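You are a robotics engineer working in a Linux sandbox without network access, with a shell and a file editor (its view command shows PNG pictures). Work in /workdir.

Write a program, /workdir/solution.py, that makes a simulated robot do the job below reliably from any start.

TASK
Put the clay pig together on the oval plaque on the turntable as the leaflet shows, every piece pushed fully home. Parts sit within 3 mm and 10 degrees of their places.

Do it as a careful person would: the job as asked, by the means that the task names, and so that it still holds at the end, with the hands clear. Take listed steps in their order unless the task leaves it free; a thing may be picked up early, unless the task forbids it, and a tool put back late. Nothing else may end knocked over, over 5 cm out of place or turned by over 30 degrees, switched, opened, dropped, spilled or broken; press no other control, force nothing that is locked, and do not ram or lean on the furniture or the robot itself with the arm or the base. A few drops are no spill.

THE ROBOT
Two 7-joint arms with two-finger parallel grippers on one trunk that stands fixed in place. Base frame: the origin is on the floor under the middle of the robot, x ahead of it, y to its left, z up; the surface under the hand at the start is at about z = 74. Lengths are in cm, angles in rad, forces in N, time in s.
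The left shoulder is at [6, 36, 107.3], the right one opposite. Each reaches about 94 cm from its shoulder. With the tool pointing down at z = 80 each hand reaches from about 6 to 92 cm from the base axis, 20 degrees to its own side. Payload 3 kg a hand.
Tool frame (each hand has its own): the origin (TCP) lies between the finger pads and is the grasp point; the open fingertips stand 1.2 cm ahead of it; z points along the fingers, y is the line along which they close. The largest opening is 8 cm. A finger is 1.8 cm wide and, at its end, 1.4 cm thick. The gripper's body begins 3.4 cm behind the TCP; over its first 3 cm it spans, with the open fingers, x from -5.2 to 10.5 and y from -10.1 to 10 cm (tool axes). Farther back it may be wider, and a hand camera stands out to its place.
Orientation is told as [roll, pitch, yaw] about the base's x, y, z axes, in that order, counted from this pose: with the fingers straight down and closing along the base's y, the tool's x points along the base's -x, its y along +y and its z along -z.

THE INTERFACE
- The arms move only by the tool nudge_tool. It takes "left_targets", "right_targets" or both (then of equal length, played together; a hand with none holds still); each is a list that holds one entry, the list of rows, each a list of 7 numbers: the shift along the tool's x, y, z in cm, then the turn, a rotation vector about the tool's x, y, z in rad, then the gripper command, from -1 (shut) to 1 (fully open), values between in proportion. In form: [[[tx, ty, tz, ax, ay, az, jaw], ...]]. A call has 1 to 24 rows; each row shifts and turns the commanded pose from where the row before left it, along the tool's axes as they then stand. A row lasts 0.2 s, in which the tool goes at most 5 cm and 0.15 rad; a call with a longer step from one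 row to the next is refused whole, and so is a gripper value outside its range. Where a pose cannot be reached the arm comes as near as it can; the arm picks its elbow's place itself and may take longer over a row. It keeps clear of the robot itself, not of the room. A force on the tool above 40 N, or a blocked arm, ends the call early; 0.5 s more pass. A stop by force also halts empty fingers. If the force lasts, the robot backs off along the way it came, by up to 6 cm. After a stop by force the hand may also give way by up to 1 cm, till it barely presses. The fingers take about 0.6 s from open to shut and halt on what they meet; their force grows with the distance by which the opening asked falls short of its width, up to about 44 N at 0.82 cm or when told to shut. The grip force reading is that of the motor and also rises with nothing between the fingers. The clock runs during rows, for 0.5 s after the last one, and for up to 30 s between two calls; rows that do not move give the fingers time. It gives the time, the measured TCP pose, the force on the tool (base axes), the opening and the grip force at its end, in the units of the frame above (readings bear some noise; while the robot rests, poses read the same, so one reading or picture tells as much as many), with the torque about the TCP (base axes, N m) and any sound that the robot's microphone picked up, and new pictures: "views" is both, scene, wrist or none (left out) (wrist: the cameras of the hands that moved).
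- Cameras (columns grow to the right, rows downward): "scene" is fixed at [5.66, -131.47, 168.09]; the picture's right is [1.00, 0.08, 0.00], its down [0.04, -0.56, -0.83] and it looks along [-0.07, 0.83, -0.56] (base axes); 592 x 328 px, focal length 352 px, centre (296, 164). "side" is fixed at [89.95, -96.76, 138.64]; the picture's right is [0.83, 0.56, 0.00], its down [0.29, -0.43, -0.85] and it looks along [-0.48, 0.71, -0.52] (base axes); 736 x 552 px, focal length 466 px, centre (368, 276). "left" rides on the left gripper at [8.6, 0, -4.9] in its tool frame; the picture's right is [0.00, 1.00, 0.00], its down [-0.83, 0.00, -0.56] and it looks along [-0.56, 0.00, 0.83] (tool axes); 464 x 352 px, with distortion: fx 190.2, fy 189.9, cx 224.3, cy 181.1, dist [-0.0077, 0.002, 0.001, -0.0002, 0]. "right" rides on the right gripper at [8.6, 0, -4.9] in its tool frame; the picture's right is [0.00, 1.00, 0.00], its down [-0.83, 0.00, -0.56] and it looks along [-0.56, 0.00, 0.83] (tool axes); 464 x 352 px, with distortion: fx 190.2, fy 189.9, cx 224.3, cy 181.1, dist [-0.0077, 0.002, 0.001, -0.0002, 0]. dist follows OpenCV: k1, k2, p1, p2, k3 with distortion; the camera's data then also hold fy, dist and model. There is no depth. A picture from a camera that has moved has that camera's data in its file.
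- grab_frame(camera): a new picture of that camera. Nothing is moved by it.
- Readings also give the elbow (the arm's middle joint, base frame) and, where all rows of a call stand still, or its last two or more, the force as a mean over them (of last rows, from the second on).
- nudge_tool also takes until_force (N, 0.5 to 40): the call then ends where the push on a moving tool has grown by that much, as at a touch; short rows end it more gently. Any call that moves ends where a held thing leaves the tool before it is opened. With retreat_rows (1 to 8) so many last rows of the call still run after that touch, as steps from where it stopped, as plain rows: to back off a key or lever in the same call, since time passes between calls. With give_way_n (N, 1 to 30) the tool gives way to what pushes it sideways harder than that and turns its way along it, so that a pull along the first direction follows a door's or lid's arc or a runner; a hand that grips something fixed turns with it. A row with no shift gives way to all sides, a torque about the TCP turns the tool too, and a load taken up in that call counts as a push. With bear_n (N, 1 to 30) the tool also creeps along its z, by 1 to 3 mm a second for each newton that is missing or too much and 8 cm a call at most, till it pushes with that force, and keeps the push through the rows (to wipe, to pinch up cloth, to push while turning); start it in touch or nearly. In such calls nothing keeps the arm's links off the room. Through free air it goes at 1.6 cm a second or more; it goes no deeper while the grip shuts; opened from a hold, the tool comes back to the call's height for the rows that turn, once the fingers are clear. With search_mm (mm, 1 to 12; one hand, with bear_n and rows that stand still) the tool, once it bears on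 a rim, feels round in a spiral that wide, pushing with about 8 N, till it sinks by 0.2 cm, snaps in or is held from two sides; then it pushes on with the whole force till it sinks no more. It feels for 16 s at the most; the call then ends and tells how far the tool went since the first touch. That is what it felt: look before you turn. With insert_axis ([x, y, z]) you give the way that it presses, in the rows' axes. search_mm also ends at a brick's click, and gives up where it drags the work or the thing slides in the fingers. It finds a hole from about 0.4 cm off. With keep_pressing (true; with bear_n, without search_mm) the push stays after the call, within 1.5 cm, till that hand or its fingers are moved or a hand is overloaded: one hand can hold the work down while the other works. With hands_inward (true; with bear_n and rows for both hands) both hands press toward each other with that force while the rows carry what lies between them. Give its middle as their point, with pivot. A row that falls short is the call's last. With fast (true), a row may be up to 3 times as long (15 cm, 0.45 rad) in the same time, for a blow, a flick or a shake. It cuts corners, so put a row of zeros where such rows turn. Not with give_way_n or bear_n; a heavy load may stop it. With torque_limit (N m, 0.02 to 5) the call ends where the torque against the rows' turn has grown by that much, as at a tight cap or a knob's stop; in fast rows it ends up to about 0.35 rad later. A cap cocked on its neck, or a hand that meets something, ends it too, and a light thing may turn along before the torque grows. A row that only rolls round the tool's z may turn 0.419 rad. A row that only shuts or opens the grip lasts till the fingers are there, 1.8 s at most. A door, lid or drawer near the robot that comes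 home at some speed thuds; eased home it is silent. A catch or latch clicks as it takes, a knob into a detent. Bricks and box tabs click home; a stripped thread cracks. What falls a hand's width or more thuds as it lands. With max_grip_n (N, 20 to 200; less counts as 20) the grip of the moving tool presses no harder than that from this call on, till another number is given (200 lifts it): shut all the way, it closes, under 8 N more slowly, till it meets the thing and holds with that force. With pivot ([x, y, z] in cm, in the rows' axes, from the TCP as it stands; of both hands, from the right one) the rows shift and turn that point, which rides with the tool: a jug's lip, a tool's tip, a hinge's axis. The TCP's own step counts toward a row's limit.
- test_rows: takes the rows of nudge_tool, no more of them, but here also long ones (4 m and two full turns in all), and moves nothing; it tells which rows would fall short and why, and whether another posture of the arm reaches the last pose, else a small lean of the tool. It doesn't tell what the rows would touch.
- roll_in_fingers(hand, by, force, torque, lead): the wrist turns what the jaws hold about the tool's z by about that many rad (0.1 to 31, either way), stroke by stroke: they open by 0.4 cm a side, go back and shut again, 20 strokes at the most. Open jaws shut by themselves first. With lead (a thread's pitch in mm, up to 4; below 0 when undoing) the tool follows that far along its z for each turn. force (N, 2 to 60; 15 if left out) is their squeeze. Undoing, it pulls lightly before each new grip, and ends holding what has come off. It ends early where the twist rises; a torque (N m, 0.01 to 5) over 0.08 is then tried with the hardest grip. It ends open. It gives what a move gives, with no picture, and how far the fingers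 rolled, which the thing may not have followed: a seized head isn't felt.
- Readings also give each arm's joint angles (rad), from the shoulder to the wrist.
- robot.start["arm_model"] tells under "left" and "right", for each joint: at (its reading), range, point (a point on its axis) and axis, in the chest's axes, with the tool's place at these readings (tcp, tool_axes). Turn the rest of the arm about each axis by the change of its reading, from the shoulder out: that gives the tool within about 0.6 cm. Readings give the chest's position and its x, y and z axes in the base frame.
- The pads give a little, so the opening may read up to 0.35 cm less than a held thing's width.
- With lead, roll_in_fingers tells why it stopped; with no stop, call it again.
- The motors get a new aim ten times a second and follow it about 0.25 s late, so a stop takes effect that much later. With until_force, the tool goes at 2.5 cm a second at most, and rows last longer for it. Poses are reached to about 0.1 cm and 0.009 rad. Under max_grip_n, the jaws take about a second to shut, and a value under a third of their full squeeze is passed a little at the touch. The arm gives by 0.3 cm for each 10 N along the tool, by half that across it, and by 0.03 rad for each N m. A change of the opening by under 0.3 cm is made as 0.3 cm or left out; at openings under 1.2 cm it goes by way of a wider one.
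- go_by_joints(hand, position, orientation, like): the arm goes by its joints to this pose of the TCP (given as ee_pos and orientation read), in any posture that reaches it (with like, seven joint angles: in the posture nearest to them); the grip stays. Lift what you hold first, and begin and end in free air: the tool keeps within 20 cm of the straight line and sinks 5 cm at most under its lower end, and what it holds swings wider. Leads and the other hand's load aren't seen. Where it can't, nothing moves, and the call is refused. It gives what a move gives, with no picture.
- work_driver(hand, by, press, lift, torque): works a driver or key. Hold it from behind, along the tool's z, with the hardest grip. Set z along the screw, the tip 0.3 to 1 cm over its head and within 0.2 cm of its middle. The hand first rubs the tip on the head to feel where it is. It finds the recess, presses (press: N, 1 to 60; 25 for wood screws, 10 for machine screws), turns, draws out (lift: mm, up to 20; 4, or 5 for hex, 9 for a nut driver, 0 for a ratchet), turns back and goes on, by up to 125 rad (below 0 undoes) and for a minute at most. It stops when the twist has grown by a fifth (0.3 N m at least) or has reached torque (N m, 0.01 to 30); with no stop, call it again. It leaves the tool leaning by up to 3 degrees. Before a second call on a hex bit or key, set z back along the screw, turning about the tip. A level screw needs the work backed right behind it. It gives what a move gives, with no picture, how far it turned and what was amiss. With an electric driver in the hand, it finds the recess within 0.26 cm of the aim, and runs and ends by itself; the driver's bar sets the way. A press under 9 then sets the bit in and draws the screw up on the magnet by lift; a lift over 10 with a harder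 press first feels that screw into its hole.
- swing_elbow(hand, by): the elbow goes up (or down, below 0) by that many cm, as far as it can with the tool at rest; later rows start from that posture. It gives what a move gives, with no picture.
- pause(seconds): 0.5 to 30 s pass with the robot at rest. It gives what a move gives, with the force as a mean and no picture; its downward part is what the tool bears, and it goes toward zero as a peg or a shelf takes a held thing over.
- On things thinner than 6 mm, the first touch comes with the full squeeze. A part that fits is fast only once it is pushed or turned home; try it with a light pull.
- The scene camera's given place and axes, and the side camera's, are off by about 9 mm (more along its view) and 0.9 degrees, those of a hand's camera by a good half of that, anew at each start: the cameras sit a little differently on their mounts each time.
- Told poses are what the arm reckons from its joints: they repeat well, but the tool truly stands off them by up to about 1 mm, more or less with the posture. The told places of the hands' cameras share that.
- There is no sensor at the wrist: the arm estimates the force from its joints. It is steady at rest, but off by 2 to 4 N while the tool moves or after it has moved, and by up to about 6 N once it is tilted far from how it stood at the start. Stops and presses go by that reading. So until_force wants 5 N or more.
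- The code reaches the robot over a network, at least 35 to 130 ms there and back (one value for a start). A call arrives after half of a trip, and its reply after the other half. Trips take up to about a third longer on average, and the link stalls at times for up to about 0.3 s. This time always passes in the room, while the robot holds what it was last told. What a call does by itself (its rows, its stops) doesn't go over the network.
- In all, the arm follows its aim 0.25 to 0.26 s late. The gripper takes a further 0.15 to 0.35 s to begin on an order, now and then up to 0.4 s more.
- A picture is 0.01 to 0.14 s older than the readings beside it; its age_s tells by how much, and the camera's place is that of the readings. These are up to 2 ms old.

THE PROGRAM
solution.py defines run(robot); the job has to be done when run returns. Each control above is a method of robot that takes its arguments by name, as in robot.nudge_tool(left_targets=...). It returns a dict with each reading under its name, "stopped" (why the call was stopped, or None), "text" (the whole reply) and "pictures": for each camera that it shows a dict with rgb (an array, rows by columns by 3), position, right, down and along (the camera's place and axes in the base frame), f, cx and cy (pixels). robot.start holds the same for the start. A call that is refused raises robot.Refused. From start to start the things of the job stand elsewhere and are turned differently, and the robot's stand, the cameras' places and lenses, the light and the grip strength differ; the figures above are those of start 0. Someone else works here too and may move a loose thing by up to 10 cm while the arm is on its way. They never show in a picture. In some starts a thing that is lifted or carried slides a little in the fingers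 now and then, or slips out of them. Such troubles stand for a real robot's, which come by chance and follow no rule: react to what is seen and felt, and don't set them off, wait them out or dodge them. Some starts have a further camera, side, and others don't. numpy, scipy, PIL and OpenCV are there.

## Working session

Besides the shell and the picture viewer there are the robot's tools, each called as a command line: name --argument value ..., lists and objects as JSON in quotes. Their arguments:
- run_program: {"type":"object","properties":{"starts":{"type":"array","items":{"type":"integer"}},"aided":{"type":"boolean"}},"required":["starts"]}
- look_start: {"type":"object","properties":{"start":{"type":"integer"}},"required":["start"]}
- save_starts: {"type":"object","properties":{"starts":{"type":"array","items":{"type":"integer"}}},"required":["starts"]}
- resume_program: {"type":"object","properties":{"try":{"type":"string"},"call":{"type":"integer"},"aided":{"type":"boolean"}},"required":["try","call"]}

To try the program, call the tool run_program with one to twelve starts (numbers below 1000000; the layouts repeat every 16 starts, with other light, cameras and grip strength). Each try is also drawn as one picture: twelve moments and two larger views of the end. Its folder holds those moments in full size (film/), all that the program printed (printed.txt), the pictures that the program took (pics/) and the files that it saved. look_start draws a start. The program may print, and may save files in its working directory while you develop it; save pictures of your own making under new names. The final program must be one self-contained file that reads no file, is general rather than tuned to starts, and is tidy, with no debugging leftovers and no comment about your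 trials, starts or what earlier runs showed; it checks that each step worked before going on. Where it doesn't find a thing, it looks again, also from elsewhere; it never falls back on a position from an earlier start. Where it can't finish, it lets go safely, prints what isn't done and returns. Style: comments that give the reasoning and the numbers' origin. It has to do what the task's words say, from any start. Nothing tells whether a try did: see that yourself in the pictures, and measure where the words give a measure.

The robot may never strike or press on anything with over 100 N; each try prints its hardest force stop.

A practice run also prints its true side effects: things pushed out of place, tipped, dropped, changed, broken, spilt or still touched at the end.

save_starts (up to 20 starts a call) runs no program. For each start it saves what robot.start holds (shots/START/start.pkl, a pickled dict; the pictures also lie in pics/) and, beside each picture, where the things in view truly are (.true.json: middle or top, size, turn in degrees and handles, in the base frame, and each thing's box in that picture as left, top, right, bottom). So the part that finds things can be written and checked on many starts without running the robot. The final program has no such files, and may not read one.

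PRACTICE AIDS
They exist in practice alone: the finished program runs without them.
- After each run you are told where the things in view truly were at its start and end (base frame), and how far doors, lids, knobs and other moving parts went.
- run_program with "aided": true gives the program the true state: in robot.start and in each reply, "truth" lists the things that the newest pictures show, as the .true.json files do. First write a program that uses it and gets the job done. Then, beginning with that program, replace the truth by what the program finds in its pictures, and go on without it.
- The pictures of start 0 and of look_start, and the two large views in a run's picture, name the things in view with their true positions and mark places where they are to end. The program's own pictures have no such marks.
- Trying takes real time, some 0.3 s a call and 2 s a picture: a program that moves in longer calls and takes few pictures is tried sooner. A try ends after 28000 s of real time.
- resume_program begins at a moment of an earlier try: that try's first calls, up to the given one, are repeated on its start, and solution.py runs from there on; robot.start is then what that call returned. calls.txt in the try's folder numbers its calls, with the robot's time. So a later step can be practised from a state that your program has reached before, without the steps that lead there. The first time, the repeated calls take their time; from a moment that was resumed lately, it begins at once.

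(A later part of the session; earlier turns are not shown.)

```bash
cd /workdir && wc -l src/*.py && cat src/n_work.py
```

```text
   109 src/a_maths.py
    89 src/b_kin.py
    95 src/c_solid.py
   119 src/d_parts.py
   278 src/e_view.py
   192 src/f_room.py
   249 src/g_rig.py
   408 src/h_plan.py
    95 src/i_scene.py
   110 src/j_eyes.py
   328 src/k_find.py
   182 src/m_job.py
   484 src/n_work.py
    11 src/x_run.py
  2749 total
# ----------------------------------------------------------------------------------------------
# Handling the parts
# ----------------------------------------------------------------------------------------------
TOUCH = 8                   # N: twice what the force reading may be off while the tool moves
STEADY_MOUNTS = belief(0.08, 0.003)     # what is left after calibration: the arms' own 1 mm
SLIDES = [(x, 0, z, 0, a * DEG, 0) for x, z, a in ((0, 0.5, 0), (0.5, 0, 0), (-0.5, 0, 0), (0, -0.5, 0),
                                                   (0, 0, 20), (0, 0, -20))]
HOME = 0.06                 # a part that stands off its seat by less needs no further push
NEARLY_HOME = 0.25          # one that gets no further counts as in if it stands off by less
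SAG = 7 * DEG               # of a part whose dowel sits sideways in its hole, which is 0.6 mm wider
# Of the 10 degrees that a part may be off, the snout's sag takes 9, which leaves 4 across it.
ROLL_LIMITS = {"snout": 3 * DEG, "trotter": 8 * DEG}
PIG_FIT = 0.3               # of the pig's outline, half finds its edges at the right place, and a fifth 1 cm off it
TRIES = 30                  # moves and looks that one step may take
CAREFUL_TRIES = 6           # after so many the hand may pass 1 mm nearer to the pig


def turned_like(goal, part):
    """The goal, turned about its axis as near to the part's pose as the part's symmetry allows."""
    roll, turns = roll_of(inverse(goal) @ part.T), KINDS[part.kind].turns
    return goal @ pose(about(2, np.round(roll * turns / (2 * np.pi)) * 2 * np.pi / turns if turns else roll))


def is_upright(goal):
    return goal[2, 2] > 0.98


def is_askew(goal, off):
    """Whether a dowel is off its hole's direction, or rolled, by more than the pictures may be wrong."""
    return not is_upright(goal) and turn_between(off, np.eye(4)) > 2.5 * DEG


class Job(Lookout):
    def __init__(self, rig):
        super().__init__(rig)
        self.seated = {}            # the part on each finished step's seat
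        self.inspected = []         # the loose parts that have been looked at closely
        self.lost_near = None       # where a part has to be looked for
        self.hunts = 0              # searches since a part was last found
        self.proofs = []            # the step whose part is still to be looked at closely, once for each try
        self.tries = collections.Counter()
        self.pig_moved = False
        self.spins = 0              # how often the plate has been turned back
        self.load_shows = True      # the last pictures bore the held part's pose out
        self.regrip = False         # the held part has to be put down and taken anew
        self.slid = None            # the kind of part for which the turntable has been slid aside, till it is fetched

    def host(self, index):
        return next(thing for thing in [self.room.plaque] + self.room.built if thing.kind == STEPS[index][1])

    def goal(self, index):
        return self.host(index).T @ STEPS[index][2]

    def holder(self):
        return next((hand for hand in HANDS if self.rig.load[hand]), None)

    def held(self, hand):
        """The hand's load where it now is."""
        load = self.rig.load[hand]
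        return thing_at(load.kind, self.rig.tool(hand) @ load.T)

    def loads(self):
        return [self.held(hand) for hand in HANDS if self.rig.load[hand]]

    # Picking up and putting down

    def fetch(self, plan):
        """Picks a loose part up, and finds how it lies in the fingers."""
        rig, hand, part, reach = self.rig, plan.hand, plan.part, plan.pick
        rig.park(other(hand))
        rig.jaws(hand, reach.opening)
        rig.approach(hand, reach)
        grip, seen = inverse(part.T) @ reach.T, part.T
        self.confirm(part, [self.eyes.take(hand)])
        if np.linalg.norm(middle(part) - place(seen, part.solids[0].middle)) > 0.3:
            self.inspected = [thing for thing in self.inspected if thing is not part]
            raise Setback(f"the {part.kind} has moved a little")
        part.T = seen
        landed = rig.glide(hand, reach.T, pace=1, until_force=TOUCH)
        if landed:
            rig.jaws(hand, 0)
        self.room.loose.remove(part)
        if not landed or abs(rig.gap(hand) + 0.1 - plan.width) > 0.4:
            rig.jaws(hand, reach.opening)
            rig.glide(hand, reach.entry)
            raise Setback(f"the grip on the {part.kind} failed", middle(part))
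        # The fingers draw it to the middle between them, but leave it where it was along them.
        rig.load[hand] = thing_at(part.kind, inverse(rig.tool(hand)) @ part.T)
        rig.load[hand].T[1, 3] = inverse(grip)[1, 3]
        rig.glide(hand, reach.entry, pace=1.5)
        self.slid = None if self.slid == part.kind else self.slid
        self.gauge_load(hand, [self.eyes.take(hand)], 0.1)

    def still_holds(self, hand):
        if self.rig.gap(hand) < 0.5:
            part, self.rig.load[hand] = self.held(hand), None
            raise Setback(f"the {part.kind} slipped out", middle(part))

    def gauge_load(self, hand, views, doubt):
        """Finds how the part lies in the fingers. Doubt scales how far it may be off from what is known;
        it is free to be far off only where that explains the pictures clearly better: then it has slid."""
        self.still_holds(hand)
        rig, part, slid = self.rig, self.held(hand), self.held(hand)
        axes, others = rig.tool(hand)[:3, :3], self.beside(part)
        share, _ = refit(part, views, others, belief((0.06, 0.03, 0.06), (0.015, 0.02, 0.03), axes) / doubt ** 2)
        if share < 0.65:
            loosely = belief((0.15, 0.03, 0.15), (0.03, 0.1, 0.06), axes)
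            better, _ = refit(slid, views, others, loosely, SLIDES @ np.kron(np.eye(2), axes).T)
            if better > max(share + 0.15, 0.55 * KINDS[part.kind].fill):
                part, share = slid, better
        self.load_shows = share > 0.45 * KINDS[part.kind].fill
        if doubt >= 1 and KINDS[part.kind].turns:
            rolls = np.outer([12 * DEG, -12 * DEG], np.r_[0, 0, 0, part.T[:3, 2]])
            refit(part, views, others, belief(0.03, (0.01, 0.01, 0.05), part.T[:3, :3]), rolls, good=1)
        if part.kind in MARKED and (doubt >= 1 or part.kind == "snout"):
            read_tokens(part, views, others)
        rig.load[hand].T = inverse(rig.tool(hand)) @ part.T

    def release(self, hand, away):
        """Opens the fingers, wider where there is room, and draws the hand back to that pose."""
        rig = self.rig
        room = self.room.clearance(blend(rig.tool(hand), away, np.linspace(0, 1, 5)), rig.gap(hand) + 2 * LET_GO)
        rig.jaws(hand, rig.gap(hand) + LET_GO * (2 if room.min() > 0.3 else 1))
        rig.load[hand], self.regrip = None, False
        rig.glide(hand, away, pace=1.5)

    def lay_down(self, hand, reach=None):
        """Puts the held part down on a free spot."""
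        rig, room, load = self.rig, self.room, self.rig.load[hand]
        if not reach:
            rot = tippings(load.kind, pose(TOOL_DOWN)[None], load.T[None], rig.gap(hand) + LET_GO)[0][0]
            reach = (find_rest(rig, hand, self.held(hand), load.T, rot, rig.gap(hand) + LET_GO)
                     or find_rest(rig, hand, self.held(hand), load.T, TOOL_DOWN, rig.gap(hand) + LET_GO))
        if not reach:
            raise Setback(f"there is no place for the {load.kind}")
        rig.approach(hand, reach)
        self.gauge_load(hand, [self.eyes.take(hand)], 0.1)
        part = self.held(hand)
        lowest = min(place(part.T, skin(part))[:, 2].min(), place(rig.tool(hand), gripper_skin(reach.opening))[:, 2].min())
        rig.glide(hand, shifted(rig.aim[hand], (room.floor(middle(part)) - lowest) * EZ), pace=1, until_force=TOUCH)
        part = self.held(hand)
        self.release(hand, reach.entry)
        if unhandiness(part.kind, part.T[:3, :3]) < TIPS_OVER:
            room.loose.append(settled(room, part.kind, part.T))
        else:
            self.search(middle(part), 4)

    def shift(self, plan):
        self.fetch(plan)
        self.lay_down(plan.hand, plan.seat)

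    # Seating

    def gauge_seat(self, views, index):
        """Where the seat is. The plaque lies loose on a plate that spins, so it is fitted anew each time,
        with all that is on it; then body or head by itself, which has 3 degrees of play on the rod."""
        room, host, others = self.room, self.host(index), self.room.furniture() + self.loads()
        found, count = fit([room.plaque], views, others, [ON_THE_PLATE], (8, 4, 2), STEADY_MOUNTS, room.built)[0]
        # Plaque, body and head fit nearly as well when turned; the apple and the rod stand out by colour.
        marks = [Thing("rod", room.plaque.solids[1:2], room.plaque.T)] if not room.built else room.built[1:2]
        votes = [colour_votes(thing, views, others + [t for t in room.things() if t is not thing], room.meets_table)
                 for thing in marks]
        if found < 0.8 * PIG_FIT * (count - 50) or any(no > max(1.5 * yes, 40) for yes, no in votes):
            self.pig_moved = True
            raise Setback("the pig is not where it was")
        if host is room.plaque:
            return self.goal(index)
        seen = thing_at(host.kind, host.T)
        fit([seen], views, others + [thing for thing in room.things() if thing is not host],
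            [belief(0.05, (0.01, 0.01, 0.03))], (3, 1.5))
        host.T = host.T @ pose(about(2, roll_of(inverse(host.T) @ seen.T)))
        return seen.T @ STEPS[index][2]

    def gauge(self, hand, index, watchers, doubt=0.4, earlier=()):
        """The cameras measure the held part against its seat. Returns the seat, turned as the part is
        where that makes no difference, and the part's pose in its frame."""
        self.still_holds(hand)
        views = [self.eyes.take(watcher) for watcher in watchers] + list(earlier)
        goal = self.gauge_seat(views, index)
        self.gauge_load(hand, views, doubt)
        goal = turned_like(goal, self.held(hand))
        return goal, inverse(goal) @ self.held(hand).T

    def line_up(self, hand, index, watchers, goal, off, target):
        """Brings the held part to the target pose, in its seat's frame. The arm stops up to 1 mm off its
        aim, so the aim moves by what is missing; of the last 2 mm only by most, as the joints stick and slip."""
        rig = self.rig
        for _ in range(4):
            share = 0.7 if np.linalg.norm((off - target)[:3, 3]) < 0.2 else 1
            rig.glide(hand, goal @ blend(off, target, [share])[0] @ inverse(goal @ off) @ rig.aim[hand], pace=0.6,
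                      until_force=TOUCH)
            goal, off = self.gauge(hand, index, watchers)
            if np.linalg.norm((off - target)[:2, 3]) < 0.085 and turn_between(off, target) < 3 * DEG:
                break
        return goal, off

    def slide_on(self, hand, index, watchers, goal, off, height):
        """Moves the held part along its seat's axis to that height, and measures again. Where the plate has
        spun under the push, the part turns after it, about the piece of its dowel that is in the hole."""
        rig, aim = self.rig, self.rig.aim[hand]
        if is_askew(goal, off):
            pivot = place(goal @ off, -(DOWEL + off[2, 3]) / 2 * EZ)
            aim = pose(goal[:3, :3] @ (goal @ off)[:3, :3].T, pivot) @ shifted(aim, -pivot)
        rig.glide(hand, shifted(aim, (height - off[2, 3]) * goal[:3, 2]), pace=0.5, until_force=TOUCH)
        return self.gauge(hand, index, watchers)

    def push_home(self, hand, index, watchers, goal, off):
        """Pushes till the part is home or gets no further. From the side, the pig gives way to less force
        than the arm can feel, so there it goes by short steps and only the pictures tell."""
        stride = 10 if is_upright(goal) else 0.45
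        height = KINDS[STEPS[index][0]].stroke - min(stride, 0.7)
        for _ in range(6):
            before = off[2, 3]
            goal, off = self.slide_on(hand, index, watchers, goal, off, height)
            if off[2, 3] < HOME or before - off[2, 3] < min(0.35 * (before - height), 0.5):
                break
            height = max(off[2, 3] - stride, -HOME / 2)
        for _ in range(2):
            if off[2, 3] < NEARLY_HOME and is_askew(goal, off):
                goal, off = self.slide_on(hand, index, watchers, goal, off, min(off[2, 3], 0))
        return goal, off

    def seat(self, hand, index, reach):
        """Puts the held part on its seat while the other hand looks on from the side."""
        rig, kind, views = self.rig, STEPS[index][0], []
        stroke = KINDS[kind].stroke
        rig.approach(hand, reach)
        self.still_holds(hand)
        points = place(self.goal(index), lathe([(0.3, 0.6), (stroke + 0.3, 0.6), (stroke + 1.5, 0.8)], sides=4))
        for _ in range(3):
            self.eyes.study(other(hand), points, views, np.array([19, 23, 28]) + stroke / 3, 18 + 6 * len(views), most=1,
                            pitches=LOW_PITCHES, busy=reach.run[:-1])
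            watchers = [hand] + [other(hand)] * bool(views)
            goal, off = self.gauge(hand, index, watchers, 1, views[:-1])
            if self.load_shows:
                break
        if turn_between(off, np.eye(4)) > 12 * DEG or np.linalg.norm(off[:2, 3]) > 0.8:
            raise Setback(f"the {kind} has shifted in the fingers")
        # A miss is most likely along the sight of the hand's own camera, so further tries begin that way.
        # They also lean by 1.5 degrees, which frees a part that binds on the rod.
        sight = unit((place(inverse(goal) @ rig.tool(hand), self.eyes.mounts[hand][:3, 3]) - off[:3, 3]) * (1, 1, 0))
        for aside in (0 * sight, 0 * sight, sight, -sight, np.cross(EZ, sight), np.cross(sight, EZ)):
            target = pose(turn(1.5 * DEG * np.cross(EZ, aside)), 0.17 * aside + (stroke + 0.4) * EZ)
            goal, off = self.push_home(hand, index, watchers, *self.line_up(hand, index, watchers, goal, off, target))
            if off[2, 3] < NEARLY_HOME and np.linalg.norm(off[:2, 3]) < 0.5:
                return self.let_go(hand, index, watchers)
            goal, off = self.slide_on(hand, index, watchers, goal, off, stroke + 0.8)
        self.regrip = True
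        raise Setback(f"the {kind} does not go home")

    def let_go(self, hand, index, watchers):
        rig, goal = self.rig, turned_like(self.goal(index), self.held(hand))
        part, pivot = thing_at(STEPS[index][0], goal), place(goal, -DOWEL / 2 * EZ)
        if not is_upright(goal):
            # A dowel that is let go against its hole's side rolls down it, so it is laid on the bottom first.
            # It also gets the 1 mm that the pictures may miss; not an ear, where that would spin the plate.
            by = 0.13 * EZ if part.kind == "ear" else 0.07 * EZ + 0.09 * goal[:3, 2]
            rig.glide(hand, shifted(rig.aim[hand], -by), until_force=TOUCH)
            part.T = pose(turn(SAG * unit(np.cross(EZ, goal[:3, 2]))), pivot) @ shifted(goal, -pivot)
        self.release(hand, shifted(rig.aim[hand], (KINDS[part.kind].stroke + STAND_OFF) * goal[:3, 2]))
        self.seated[index] = part
        self.room.built.append(part)
        views = [self.eyes.take(watcher) for watcher in watchers]
        self.proofs = [index] * 6 * (part.kind in MARKED)
        rig.park(other(hand))
        self.check(index, views)

    def check(self, index, views):
        """Makes sure that a part has stayed on its seat; if need be by looks at where it hides the hole."""
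        room, part, goal = self.room, self.seated[index], self.goal(index)
        for distances in ((), (14, 18), (18, 23)):
            if distances:
                more = self.look(place(goal, [0.3 * EZ]), distances, 14, [part], goal[None, :3, 2], most=1, pitches=LOW_PITCHES)
                fit([room.plaque], more, room.furniture(), [ON_THE_PLATE], (4, 2), riders=room.built)
                views = views + more
            yes, no = colour_votes(part, views, self.beside(part), room.meets_table)
            if yes > max(10, 2.5 * no):
                return
        if no > max(yes, 12):
            room.built.remove(self.seated.pop(index))
            raise Setback(f"the {part.kind} is not on its seat", middle(part))

    def prove(self, index):
        """A part rolls a little as it is let go and sags. So a snout or trotter gets a close look from the
        front, and is turned on its seat if its marks are off."""
        rig, part = self.rig, self.seated[index]
        points, normals = tokens(thing_at(part.kind, self.goal(index)))
        views = self.look(points[:1], (12, 15), 19, [part], normals[:1], most=1 + (part.kind == "snout"), pitches=LOW_PITCHES)
        goal = self.gauge_seat(views, index)
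        (read_nostrils if part.kind == "snout" else read_cleft)(part, views, self.beside(part))
        roll = roll_of(inverse(part.T) @ turned_like(goal, part))
        plans = (plan_twist(rig, part, share * roll) for share in (1, 0.5, 0.25))
        plan = next(filter(None, plans), None) if abs(roll) > ROLL_LIMITS[part.kind] else None
        if not plan:
            return self.proofs.clear()
        hand = plan.hand
        rig.park(other(hand))
        rig.jaws(hand, plan.pick.opening)
        rig.approach(hand, plan.pick)
        if rig.glide(hand, plan.pick.T, pace=1, until_force=TOUCH):
            rig.jaws(hand, 0)
            rig.glide(hand, plan.seat.T, shifted(plan.seat.T, -HOME * part.T[:3, 2]), until_force=TOUCH)
            part.T = plan.seat.T @ inverse(plan.pick.T) @ part.T
        self.release(hand, shifted(rig.aim[hand], (DOWEL + STAND_OFF) * part.T[:3, 2]))
        self.check(index, [self.eyes.take(hand)])

    # The turntable

    def view_pig(self, hand):
        views, points = [], place(self.room.plaque.T, lathe([(2, 7), (9, 3.5)], sides=6))
        self.eyes.study(hand, points, views, self.rig.dice.uniform(22, 26) + np.array([0, 6]), 14, most=3)
        return views

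    def locate_pig(self, views):
        """Fits the turntable, and on it the pig, which may have spun and slid. Returns the share of its
        outline that then lies on edges."""
        room, others = self.room, self.room.furniture() + self.loads()
        pig, stood = [room.plaque] + room.built, room.turntable.T[:3, 3]
        fit([room.turntable], views, [room.leaflet] + pig, [belief((2, 2, 0.01), 0.001)], (12, 6, 3))
        carry(pig, shifted(room.plaque.T, room.turntable.T[:3, 3] - stood))
        if len(pig) > 2:        # the apple's bearing from the plate's middle tells the spin, roughly
            pig.insert(0, pig.pop(2))
            at = find_apple(views, room.turntable)
            (x0, y0), (x1, y1) = np.array([pig[0].T[:2, 3], at[:2]]) - room.turntable.T[:2, 3]
            carry(pig, pose(about(2, np.arctan2(y1, x1) - np.arctan2(y0, x0)) @ pig[0].T[:3, :3], at))
        else:
            carry(pig, find_plaque(views, room.turntable)[0])
        for angles in ((8, -8, 16, -16, 24, -24), (4, -4)):
            share, _ = refit(pig[0], views, others, ON_THE_PLATE, np.outer(angles, np.r_[0, 0, 0, EZ * DEG]), 0.55, pig[1:])
        return share

    def find_pig(self, hand):
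        self.pig_moved = self.locate_pig(self.view_pig(hand)) < PIG_FIT

    def push_turntable(self, by):
        rig, room = self.rig, self.room
        hand, reach = plan_push(rig, by) or (None, None)
        if not reach:
            raise Setback("the turntable cannot be pushed")
        rig.park(other(hand))
        rig.jaws(hand, PUSH_OPENING)
        rig.approach(hand, reach)
        if rig.glide(hand, reach.T, pace=1, until_force=TOUCH):
            rig.glide(hand, shifted(reach.T, by + PUSH_PLAY * unit(by)), pace=0.4)
            room.slide_turntable(max((rig.tool(hand) - reach.T)[:3, 3] @ unit(by) - PUSH_PLAY, 0) * unit(by))
        back = shifted(rig.aim[hand], -PUSH_PLAY * unit(by))
        rig.glide(hand, back, shifted(back, 4 * EZ))
        self.pig_moved = True
        self.find_pig(hand)

    def spin_back(self, least):
        """Turns the plate back if it has spun by more than that under the pushes. Tells whether it did."""
        rig, angle = self.rig, self.room.turn_back()
        plan = abs(angle) > least and self.spins < 6 and plan_spin(rig, angle)
        if not plan:
            return False
        (hand, reach, arc), self.spins = plan, self.spins + 1
        rig.jaws(hand, SPIN_OPENING)
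        rig.approach(hand, reach)
        self.pig_moved = True
        if rig.glide(hand, reach.T, pace=1, until_force=TOUCH) and rig.stand(hand, 3, bear_n=TOUCH):
            rig.aim[hand] = reach.T     # rows are steps, so those along the arc keep the press
            rig.glide(hand, *arc[1:], pace=0.7, bear_n=TOUCH)
        rig.glide(hand, shifted(rig.aim[hand], 4 * EZ))
        self.find_pig(hand)
        return True

    def make_room(self, index, parts):
        """None of the parts can go to the goal with one grip: moves one of them, or what is in the way."""
        rig, room = self.rig, self.room
        plan = next(filter(None, (plan_shift(rig, part, self.goal(index)) for part in parts)), None)
        if plan and np.isinf(plan.seat.onward):     # no way of lying would do: it is tight at the seat
            if self.spin_back(4 * DEG):
                return None
            if not rig.daring:
                self.tries[index] = CAREFUL_TRIES
                return None
        if not plan:
            loose, room.loose = room.loose, parts[:1]
            hemmed_in, room.loose = plan_shift(rig, parts[0]), loose
            if not hemmed_in:
                by = plan_slide(rig, parts[0])
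                if by is None:          # most likely it does not lie as it was thought to
                    room.loose.remove(parts[0])
                    raise Setback(f"the {parts[0].kind} cannot be got at", middle(parts[0]))
                self.slid = parts[0].kind
                return self.push_turntable(by)
            near = sorted(loose, key=lambda thing: np.linalg.norm(middle(thing) - middle(parts[0])))[1:4]
            plan = next(filter(None, (plan_shift(rig, thing) for thing in near)), None)
            if not plan:
                raise Setback(f"the {parts[0].kind} is hemmed in")
        self.shift(plan)

    # The whole job

    def advance(self, index):
        """Does the next thing that the step needs; after the last step, index is None."""
        rig, room, hand = self.rig, self.room, self.holder()
        if not self.surveyed:
            return self.take_stock()
        if self.pig_moved:
            return self.find_pig(other(hand) if hand else HANDS[0])
        if self.lost_near is not None:
            near, self.lost_near = self.lost_near, None
            return self.search(near, 11)
        if self.proofs and self.proofs[0] in self.seated:
            return self.prove(self.proofs.pop())
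        if hand:
            wanted = index is not None and rig.load[hand].kind == STEPS[index][0] and not self.regrip
            reach = wanted and plan_seat(rig, hand, self.goal(index))
            return self.seat(hand, index, reach) if reach else self.lay_down(hand)
        if not self.slid and np.linalg.norm(room.way_back()) > 2 and plan_push(rig, room.way_back()):
            return self.push_turntable(room.way_back())
        if self.spin_back(20 * DEG):
            return None
        if index is None:
            return self.look_over()
        parts = [part for part in room.loose if part.kind == STEPS[index][0]]
        if not parts:
            return self.hunt()
        for part in parts:
            if part not in self.inspected:
                self.inspect(part)
                self.inspected.append(part)
        self.hunts = 0
        plans = filter(None, (plan_move(rig, part, self.goal(index)) for part in parts))
        plan = min(plans, key=lambda plan: plan.cost, default=None)
        if not plan:
            return self.make_room(index, parts)
        better = plan.cost > AWKWARD and self.tries[index] < 4 and plan_shift(rig, plan.part, self.goal(index))
        return self.shift(better) if better and max(better.cost, better.seat.onward + 1) < plan.cost else self.fetch(plan)

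    def hunt(self):
        """Looks for a part that has got lost, on the plate and on the table by turns. True once that is hopeless."""
        self.hunts += 1
        if self.hunts > 6:
            return True
        return self.search_plate() if self.hunts % 2 else self.find_parts(self.survey(again=True))

    def look_over(self):
        """A last look at the whole pig from both sides. True if all is in its place."""
        views = []
        for hand in HANDS:
            self.rig.park(other(hand))
            views += self.view_pig(hand)
        fit([self.room.plaque], views, self.room.furniture(), [ON_THE_PLATE], (8, 4, 2), riders=self.room.built)
        for index, part in list(self.seated.items()):
            yes, no = colour_votes(part, views, self.beside(part), self.room.meets_table)
            if no > max(yes, 12):
                self.check(index, views)
        return True

    def undone(self):
        return [index for index in range(len(STEPS)) if index not in self.seated]

    def work(self):
        self.find_furniture()
        tries = self.tries
        while True:
            index = min(self.undone(), default=None)
            tries[index] += 1
            if tries[index] > TRIES:
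                return
            self.rig.daring = 0.1 * (tries[index] > CAREFUL_TRIES)
            if tries[index] % 12 == 0:      # something has been taken for what it is not: begin afresh
                self.room.loose.clear()
            try:
                if self.advance(index) is True:
                    return
            except Setback as setback:
                print(f"Step {len(self.seated) + 1}: {setback}.")
                self.lost_near = setback.near if setback.near is not None else self.lost_near

    def finish(self):
        """Puts down what is still held and takes the hands clear."""
        for _ in range(3 if self.room else 0):
            with contextlib.suppress(Setback):
                if self.holder():
                    self.lay_down(self.holder())
                for hand in HANDS:
                    self.rig.park(hand)
                return
```

```bash
cd /workdir && cat src/e_view.py && cat dev/env.py
```

```text
# ----------------------------------------------------------------------------------------------
# Pictures, and fitting shapes to their edges
# ----------------------------------------------------------------------------------------------
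FINEST = 12.0               # px to the cm; finer pixels tell no more, since the shapes are only good to 0.4 mm


def step(x):
    return 0.5 + 0.5 * np.tanh(x)


class View:
    """A hand camera's picture. Colours are told by ratios, which shade leaves alone: warmth,
    log(R / B), is 0.6 on the wood and 0.1 on the clay; redness is 0 on both and 0.27 on red parts."""

    def __init__(self, picture, hand, T, balance=(1, 1, 1)):
        self.hand, self.T = hand, T
        self.focal = np.array([picture["f"], picture.get("fy", picture["f"])])
        self.centre = np.array([picture["cx"], picture["cy"]])
        self.dist = np.array(picture.get("dist", np.zeros(5)), float)
        self.rgb = picture["rgb"] * np.array(balance, np.float32)
        self.size = np.array(self.rgb.shape[1::-1])
        self.screens = []           # the fingers: things that hide others in this picture only

    def project(self, points, T=None):
        """Pixels of points given in the base frame, or in a frame with the pose T."""
        p = place(inverse(self.T) if T is None else inverse(self.T) @ T, points)
        return self.pixels(p)

    def pixels(self, p):
        depth = np.maximum(p[..., 2], 0.5)
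        x, y = p[..., 0] / depth, p[..., 1] / depth
        k1, k2, p1, p2, k3 = self.dist
        r = np.minimum(x * x + y * y, 4)
        grow = 1 + r * (k1 + r * (k2 + r * k3))
        return np.stack([x * grow + 2 * p1 * x * y + p2 * (r + 2 * x * x),
                         y * grow + p1 * (r + 2 * y * y) + 2 * p2 * x * y], -1) * self.focal + self.centre

    def rays(self, pixels):
        flat = (pixels - self.centre) / self.focal
        for _ in range(2):
            flat = flat + (pixels - self.pixels(np.c_[flat, np.ones(len(flat))])) / self.focal
        return unit(np.c_[flat, np.ones(len(flat))] @ self.T[:3, :3].T)

    def holds(self, pixels, border=2):
        return np.all((pixels > border) & (pixels < self.size - 1 - border), -1)

    def coarse_pixels(self):
        return grid(*[np.arange(1.5, n, 4) for n in self.size[::-1]])[:, ::-1]

    def spread_least(self, values):
        """Values at the coarse pixels as a picture, in which each pixel gets the least of those round it."""
        coarse = values.reshape(-1, len(np.arange(1.5, self.size[0], 4))).astype(np.float32)
        return cv2.resize(cv2.erode(coarse, np.ones((3, 3))), tuple(self.size))

    def covered(self, things):
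        """A mask of the pixels that the things and the fingers fill, with a margin."""
        hit = first_hits(self.screens + list(things), self.T[:3, 3], self.rays(self.coarse_pixels()))[0]
        return self.spread_least(np.isinf(hit)) < 0.2

    def scale(self, point):
        """Pixels to the cm at that point."""
        return self.focal[0] / np.linalg.norm(point - self.T[:3, 3], axis=-1)

    def sample(self, pixels, image=None):
        flat = pixels.reshape(-1, 2).astype(np.float32)
        image = self.rgb if image is None else image
        if not len(flat):
            return np.zeros(pixels.shape[:-1] + image.shape[2:])
        out = [cv2.remap(image, flat[None, i:i + 30000], None, cv2.INTER_LINEAR,
                         borderMode=cv2.BORDER_REPLICATE)[0] for i in range(0, len(flat), 30000)]
        return np.concatenate(out).reshape(pixels.shape[:-1] + image.shape[2:])


def tones(rgb):
    """Lightness, warmth and redness. The 6 keeps the grain of dark pixels out of the ratios."""
    r, g, b = np.moveaxis(np.log(rgb + 6), -1, 0)
    return (r + g + b) / 3, r - b, (r - g) - 0.62 * (g - b)


def looks_like(colour, light, warmth, redness):
    if colour in ("clay", "white", "cream", "paper"):
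        return step((0.38 - warmth) / 0.07) * step((0.14 - redness) / 0.05)
    if colour == "red":
        return step((redness - 0.13) / 0.05)
    if colour == "wood":
        return step((warmth - 0.27) / 0.08) * step((0.15 - redness) / 0.05)
    return np.ones_like(light)


def first_hits(things, origin, rays, but=None):
    """For each ray the distance to the first solid that it meets, and that solid's colour."""
    distance, colour = np.full(len(rays), np.inf), np.full(len(rays), "", "U5")
    for thing in things:
        own, own_rays = place(inverse(thing.T), origin), rays @ thing.T[:3, :3]
        for solid in thing.solids:
            if but is None or thing is not but[0] or solid is not but[1]:
                t = solid.entry(own, own_rays)
                colour[t < distance] = solid.colour
                distance = np.minimum(distance, t)
    return distance, colour


def unhidden(camera, points, things):
    rays = points - camera[:3, 3]
    return first_hits(things, camera[:3, 3], unit(rays))[0] > np.linalg.norm(rays, axis=1) - 0.2


def outline(view, thing, others, spacing=2.0):
    """The thing's edges as they should show: points in its own frame, the outward direction in the
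    picture, and the colour inside. Hidden edges are left out, and those against the same colour; only
    a dowel on the block is told by its shading."""
    points, normals, colours = [np.zeros((0, 3))], [np.zeros((0, 2))], []
    eye = view.T[:3, 3]
    around = [thing] + view.screens + list(others)
    for solid in thing.solids:
        seen = place(inverse(view.T) @ thing.T, solid.points)
        uv = view.pixels(seen)
        if solid.colour == "vague" or seen[:, 2].min() < 1 or np.any(uv.max(0) < 0) or np.any(uv.min(0) > view.size):
            continue
        ring = cv2.convexHull(uv.astype(np.float32), returnPoints=False).ravel()
        ring = np.r_[ring, ring[0]]
        length = np.r_[0, np.cumsum(np.linalg.norm(np.diff(uv[ring], axis=0), axis=1))]
        if length[-1] < 5:
            continue
        count = int(np.clip(length[-1] / spacing, 8, 110))
        s = (np.arange(count) + 0.5) * length[-1] / count
        ahead, behind = (np.c_[[np.interp((s + d) % length[-1], length, c) for c in uv[ring].T]].T
                         for d in (0.7, -0.7))
        normal = unit((ahead - behind) @ [[0, -1], [1, 0]])
        own = np.c_[[np.interp(s, length, c) for c in solid.points[ring].T]].T
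        world, pixels = place(thing.T, own), view.project(own, thing.T)
        keep = view.holds(pixels, 3)
        if not keep.any():
            continue
        own, normal, world, pixels = own[keep], normal[keep], world[keep], pixels[keep]
        far = np.linalg.norm(world - eye, axis=1)
        distance, colour = first_hits(around, eye, view.rays(np.r_[pixels, pixels + 1.5 * normal]), (thing, solid))
        (on, beside), behind = distance.reshape(2, -1), colour[len(own):]
        keep = (on > far - 0.04) & (beside > far - 0.6) & ((behind != solid.colour) | (solid.colour == "wood"))
        points.append(own[keep])
        normals.append(normal[keep])
        colours += [solid.colour] * keep.sum()
    return np.concatenate(points), np.concatenate(normals), np.array(colours, "U5")


def find_edges(view, pixels, normals, colours, reach):
    """For each expected edge point: how many pixels outward the edge really is, and a weight."""
    offsets = np.arange(-np.ceil(reach) - 2, np.ceil(reach) + 2.1, 0.5)
    line = pixels[:, None] + offsets[:, None] * normals[:, None]
    beside = 0.7 * normals[:, None] @ [[0, -1], [1, 0]]
    rgb = (view.sample(line - beside) + view.sample(line + beside)) / 2
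    tone = np.stack(tones(rgb), -1)
    inner, change = tone[:, 1:-7], tone[:, 6:-2] - tone[:, 2:-6]
    strength = np.linalg.norm(change * [0.8, 1.6, 3.0], axis=-1)
    for colour in set(colours):
        rows = colours == colour
        if colour == "dark":
            strength[rows] = np.maximum(change[rows, :, 0], 0)
        else:
            strength[rows] *= looks_like(colour, *np.moveaxis(inner[rows], -1, 0))
    best = np.argmax(strength * np.exp(-0.5 * (offsets[4:-4] / reach) ** 2), 1)
    rows = np.arange(len(pixels))
    # The edge lies where the colour is halfway between those 2 px to either side.
    window = rgb[rows[:, None], best[:, None] + np.arange(9)]
    span = window[:, :2].mean(1) - window[:, -2:].mean(1)
    share = np.einsum("nsc,nc->ns", window - window[:, -2:].mean(1)[:, None], span)
    share /= np.maximum(np.sum(span ** 2, 1), 1)[:, None]
    fine = np.clip(0.5 * share[:, 1:-1].sum(1) - 1.75, -1, 1)
    return offsets[4:-4][best] + fine, step((strength[rows, best] - 0.16) / 0.06)


def match_edges(view, thing, others, reach):
    """The thing's outline points, their outward directions, where the edges are and their weights."""
    points, normals, colours = outline(view, thing, others)
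    if not len(points):
        return points, normals, normals, np.zeros(0)
    pixels = view.project(points, thing.T)
    offsets, weights = find_edges(view, pixels, normals, colours, reach)
    return points, normals, pixels + offsets[:, None] * normals, weights


def belief(shift, swing, axes=np.eye(3)):
    """The weight of a first guess, from its spread along (cm) and about (rad) three axes."""
    both = np.kron(np.eye(2), axes)
    return both @ np.diag(1 / np.r_[np.broadcast_to(shift, 3), np.broadcast_to(swing, 3)] ** 2) @ both.T


def middle(thing):
    return place(thing.T, thing.solids[0].middle)


def fit(things, views, others, beliefs, reaches=(4, 2.5, 1.5), mount_belief=None, riders=()):
    """Moves the things till their outlines lie on the pictures' edges, looking as many pixels to
    either side as each of reaches says. Riders move with the first thing. With mount_belief the
    cameras' seats on their hands are corrected too. Returns, for each thing, how many outline
    points found their edge, of how many."""
    mounts = HANDS * (mount_belief is not None)
    weight = linalg.block_diag(*beliefs, *[mount_belief] * len(mounts))
    moved = np.zeros(len(weight))
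    members = list(enumerate(things)) + [(0, rider) for rider in riders]
    around = [thing for _, thing in members] + list(others)
    for reach in reaches:
        matches = [(i, thing, view, *match_edges(view, thing, [t for t in around if t is not thing], reach))
                   for i, thing in members for view in views]
        for _ in range(4):
            normal, pull, tally = weight.copy(), -weight @ moved, np.zeros((len(things), 2))
            pivots = [middle(thing) for thing in things]
            for i, thing, view, points, normals, edges, trust in matches:
                world = place(thing.T, points)
                p = place(inverse(view.T), world)
                miss = np.sum((edges - view.pixels(p)) * normals, 1)
                slope = normals * view.focal / p[:, 2:]
                slope = np.c_[slope, -np.sum(slope * p[:, :2], 1) / p[:, 2]]
                in_base = slope @ view.T[:3, :3].T
                rows = np.zeros((len(p), len(weight) // 6, 6))
                rows[:, i] = np.c_[in_base, np.cross(world - pivots[i], in_base)]
                if mounts:
                    rows[:, len(things) + mounts.index(view.hand)] = -np.c_[slope, np.cross(p, slope)]
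                rows = rows.reshape(len(p), len(weight))
                # Wrong edges are many pixels off and right ones a fraction of one.
                scale = view.scale(pivots[i])
                w = trust / (1 + (miss / (0.4 * reach)) ** 2) / (1 + (scale / FINEST) ** 3)
                # The shapes' 0.4 mm, and 0.3 px for blur and shade, may make a whole outline too large or too small.
                swell = rows.T @ w / (w.sum() + 1 / (0.3 ** 2 + (0.04 * scale) ** 2))
                normal += rows.T @ (w[:, None] * (rows - swell))
                pull += rows.T @ (w * miss) - swell * (w @ miss)
                tally[i] += np.sum(trust * np.exp(-0.5 * (miss / 0.8) ** 2)), len(miss)
            change = np.linalg.solve(normal, pull).reshape(-1, 6)
            moved += change.ravel()
            for i, thing in members:
                thing.T = pose(turn(change[i, 3:]), pivots[i] + change[i, :3]) @ shifted(thing.T, -pivots[i])
            for view in views if mounts else ():
                d = change[len(things) + mounts.index(view.hand)]
                view.T = view.T @ pose(turn(d[3:]), d[:3])
    return tally


def refit(thing, views, others, weight, moves=(), good=0.7, riders=()):
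    """Fits the thing from where it is thought to be, and, unless that share of its outline then lies
    on edges, also after each of the moves (shift and turn about its middle). Returns the best share,
    which a short outline cannot make large, and the number of outline points."""
    start, pivot, results = thing.T, middle(thing), []
    for move in np.r_[np.zeros((1, 6)), np.reshape(moves, (-1, 6))]:
        carry([thing, *riders], pose(turn(move[3:]), pivot + move[:3]) @ shifted(start, -pivot))
        found, count = fit([thing], views, others, [weight], (5, 2.5, 1.5), riders=riders)[0]
        results.append((found / (count + 10) - 0.04 * move.any(), count, thing.T))
        if results[0][0] > good:
            break
    share, count, best = max(results, key=lambda result: result[0])
    carry([thing, *riders], best)
    return share, count


def colour_votes(thing, views, others, table):
    """A test that needs no edges. Of the pixels well inside the thing in which something of another
    colour would show without it (a hole, a peg, the table), how many show it and how many do not."""
    solid, votes = thing.solids[0], np.zeros(2)
    core = Thing("", [Solid(solid.middle + (solid.points - solid.middle) * 0.75, solid.colour)], thing.T)
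    for view in views:
        rim, eye = view.project(core.solids[0].points, thing.T), view.T[:3, 3]
        stride = max(1.0, view.scale(middle(thing)) / FINEST)
        pixels = grid(*[np.arange(max(a, 3), min(b, size - 4), stride) for a, b, size in zip(rim.min(0), rim.max(0), view.size)])
        if not len(pixels):
            continue
        rays = view.rays(pixels)
        far, behind = first_hits(view.screens + list(others), eye, rays)
        inside = (first_hits([core], eye, rays)[0] < far) & (first_hits([thing], eye, rays)[1] == solid.colour)
        behind[(behind == "") & table(eye, rays)] = "wood"
        pale = np.isin(behind, ("clay", "cream", "white"))
        telling = inside & (np.isin(behind, ("wood", "dark", "red")) if solid.colour == "clay" else pale)
        if telling.any():
            light, *tint = tones(view.sample(pixels))
            like = looks_like(solid.colour, light, *tint)
            like *= np.where(behind == "dark", step((light - np.median(light[inside]) + 0.4) / 0.1), 1)
            votes += like[telling].sum(), (1 - like[telling]).sum()
    return votes


import glob,sys
for f in sorted(glob.glob('/workdir/src/[a-w]_*.py')): exec(compile(open(f).read(),f,'exec'))
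exec(open('/workdir/dev/y_base.py').read());exec(open('/workdir/dev/fake.py').read())
def sheet(ims,cols,name='/workdir/v/a.png'):
    ims=[np.clip(i,0,255).astype(np.uint8) for i in ims];ims=[i if i.ndim==3 else np.dstack([i]*3) for i in ims]
    while len(ims)%cols: ims.append(ims[0]*0)
    cv2.imwrite(name,np.vstack([np.hstack(ims[i:i+cols]) for i in range(0,len(ims),cols)])[:,:,::-1])
def overlay(view,things,half=None,X=None,n=260,extra=(),img=None):
    src=np.clip(view.rgb if img is None else img,0,255).astype(np.uint8)
    if X is None: A=np.eye(3)[:2];im=src.copy()
    else:
        c=view.project(np.array([X],float))[0];r=half*view.focal[0]/place(inverse(view.T),np.array(X,float))[2];k=n/2/r
        A=np.array([[k,0,n/2-k*c[0]],[0,k,n/2-k*c[1]]]);im=cv2.warpAffine(src,A,(n,n),flags=cv2.INTER_CUBIC)
    for t in things:
        p,nn,col=outline(view,t,[o for o in list(things)+list(extra) if o is not t])
        for u in (view.project(p,t.T)@A[:,:2].T+A[:,2]) if len(p) else []: cv2.circle(im,tuple((u*8).round().astype(int)),6,(0,255,0),-1,cv2.LINE_AA,3)
    return im
CAM=pose(np.array([[0,1,0],[-np.cos(.597),0,-np.sin(.597)],[-np.sin(.597),0,np.cos(.597)]]).T,[8.6,0,-4.9])
def load_views(run,s,tags=None):
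    rig=Rig(Fake(s%16));S=rig.read;V=[]
    if s>=16:
        P={h:{**json.load(open(f'/workdir/runs/{run}/pics/000_{h}.json')),'rgb':cv2.imread(f'/workdir/runs/{run}/pics/000_{h}.png')[:,:,::-1]} for h in HANDS}
        rig.read={**S,'pictures':P}
    E=Eyes(rig);V=list(E.first) if s<16 else []
    for e in pickle.load(open(f'/workdir/runs/{run}/log.pkl','rb')):
        if tags and e['tag'] not in tags: continue
        h=e['hand'];rig.read=e['read'];V.append(E.view(h,e['pic']));V[-1].tag=e['tag'];V[-1].truth=e.get('truth')
    return V
def true_calibrate(V,s):
    R=true_room(s);th=[R.turntable,R.block,R.plaque]
    fit(th,V,[R.leaflet],[belief(.02,.001)]*3,(10,6,3,2,1.5),MOUNT_BELIEF);return R
yaw=lambda T:round(np.degrees(np.arctan2(T[1,0],T[0,0])),1)
def tape_job(run,upto=10**9):
    "job with furniture settled and all views of a tape"
    rp=Replay(run);job=Job(Rig(Wrap(rp)));job.find_furniture();V=list(job.eyes.first)
    for n,(name,k,r) in enumerate(rp.calls[:upto]):
        if name=='grab_frame':
            job.rp=rp;V.append(view_at(job,n))
    job.settle_furniture(V);return job,V
exec(open('/workdir/dev/z_trace.py').read())
def states(run):
    out=[]
    with open(f'/workdir/runs/{run}/states.pkl','rb') as f:
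        try:
            while True: out.append(pickle.load(f))
        except EOFError: return out
def read_at(rp,n): return [c[2] for c in rp.calls[:n+1] if 'left_orientation' in c[2]][-1]
def job_at(run,n,fake=False,tag=None):
    "the job as it was at the last snapshot at or before call n; replays from there, or moves a stand-in"
    run=glob.glob(f'/workdir/runs/*{run}')[-1].split('/')[-1]
    m,tag,S=[s for s in states(run) if s[0]<=n and tag in(None,s[1])][-1];rp=Replay(run);w=Wrap(rp);job=Job(Rig(w));thaw(job,S);rp.n=w.n=m;job.rig.read=read_at(rp,m);job.rp=rp
    for k in range(m+1): w.truth=rp.calls[k][2].get('truth') or w.truth
    if fake:
        fk=Fake(0);fk.q={h:job.rig.joints(h) for h in HANDS};fk.g={h:job.rig.gap(h) for h in HANDS};fk.width=lambda h:fk.g[h] if job.rig.load[h] else 0;w.r=fk
    return job
def view_at(job,n):
    name,k,_=job.rp.calls[n];job.rig.read=read_at(job.rp,n);v=job.eyes.view(k['camera'],job.rp.reply(n)['pictures'][k['camera']]);v.n=n;v.truth=[true_thing(x) for x in job.rp.calls[n][2].get('truth') or [] if x['name'] in NAMES];return v
```

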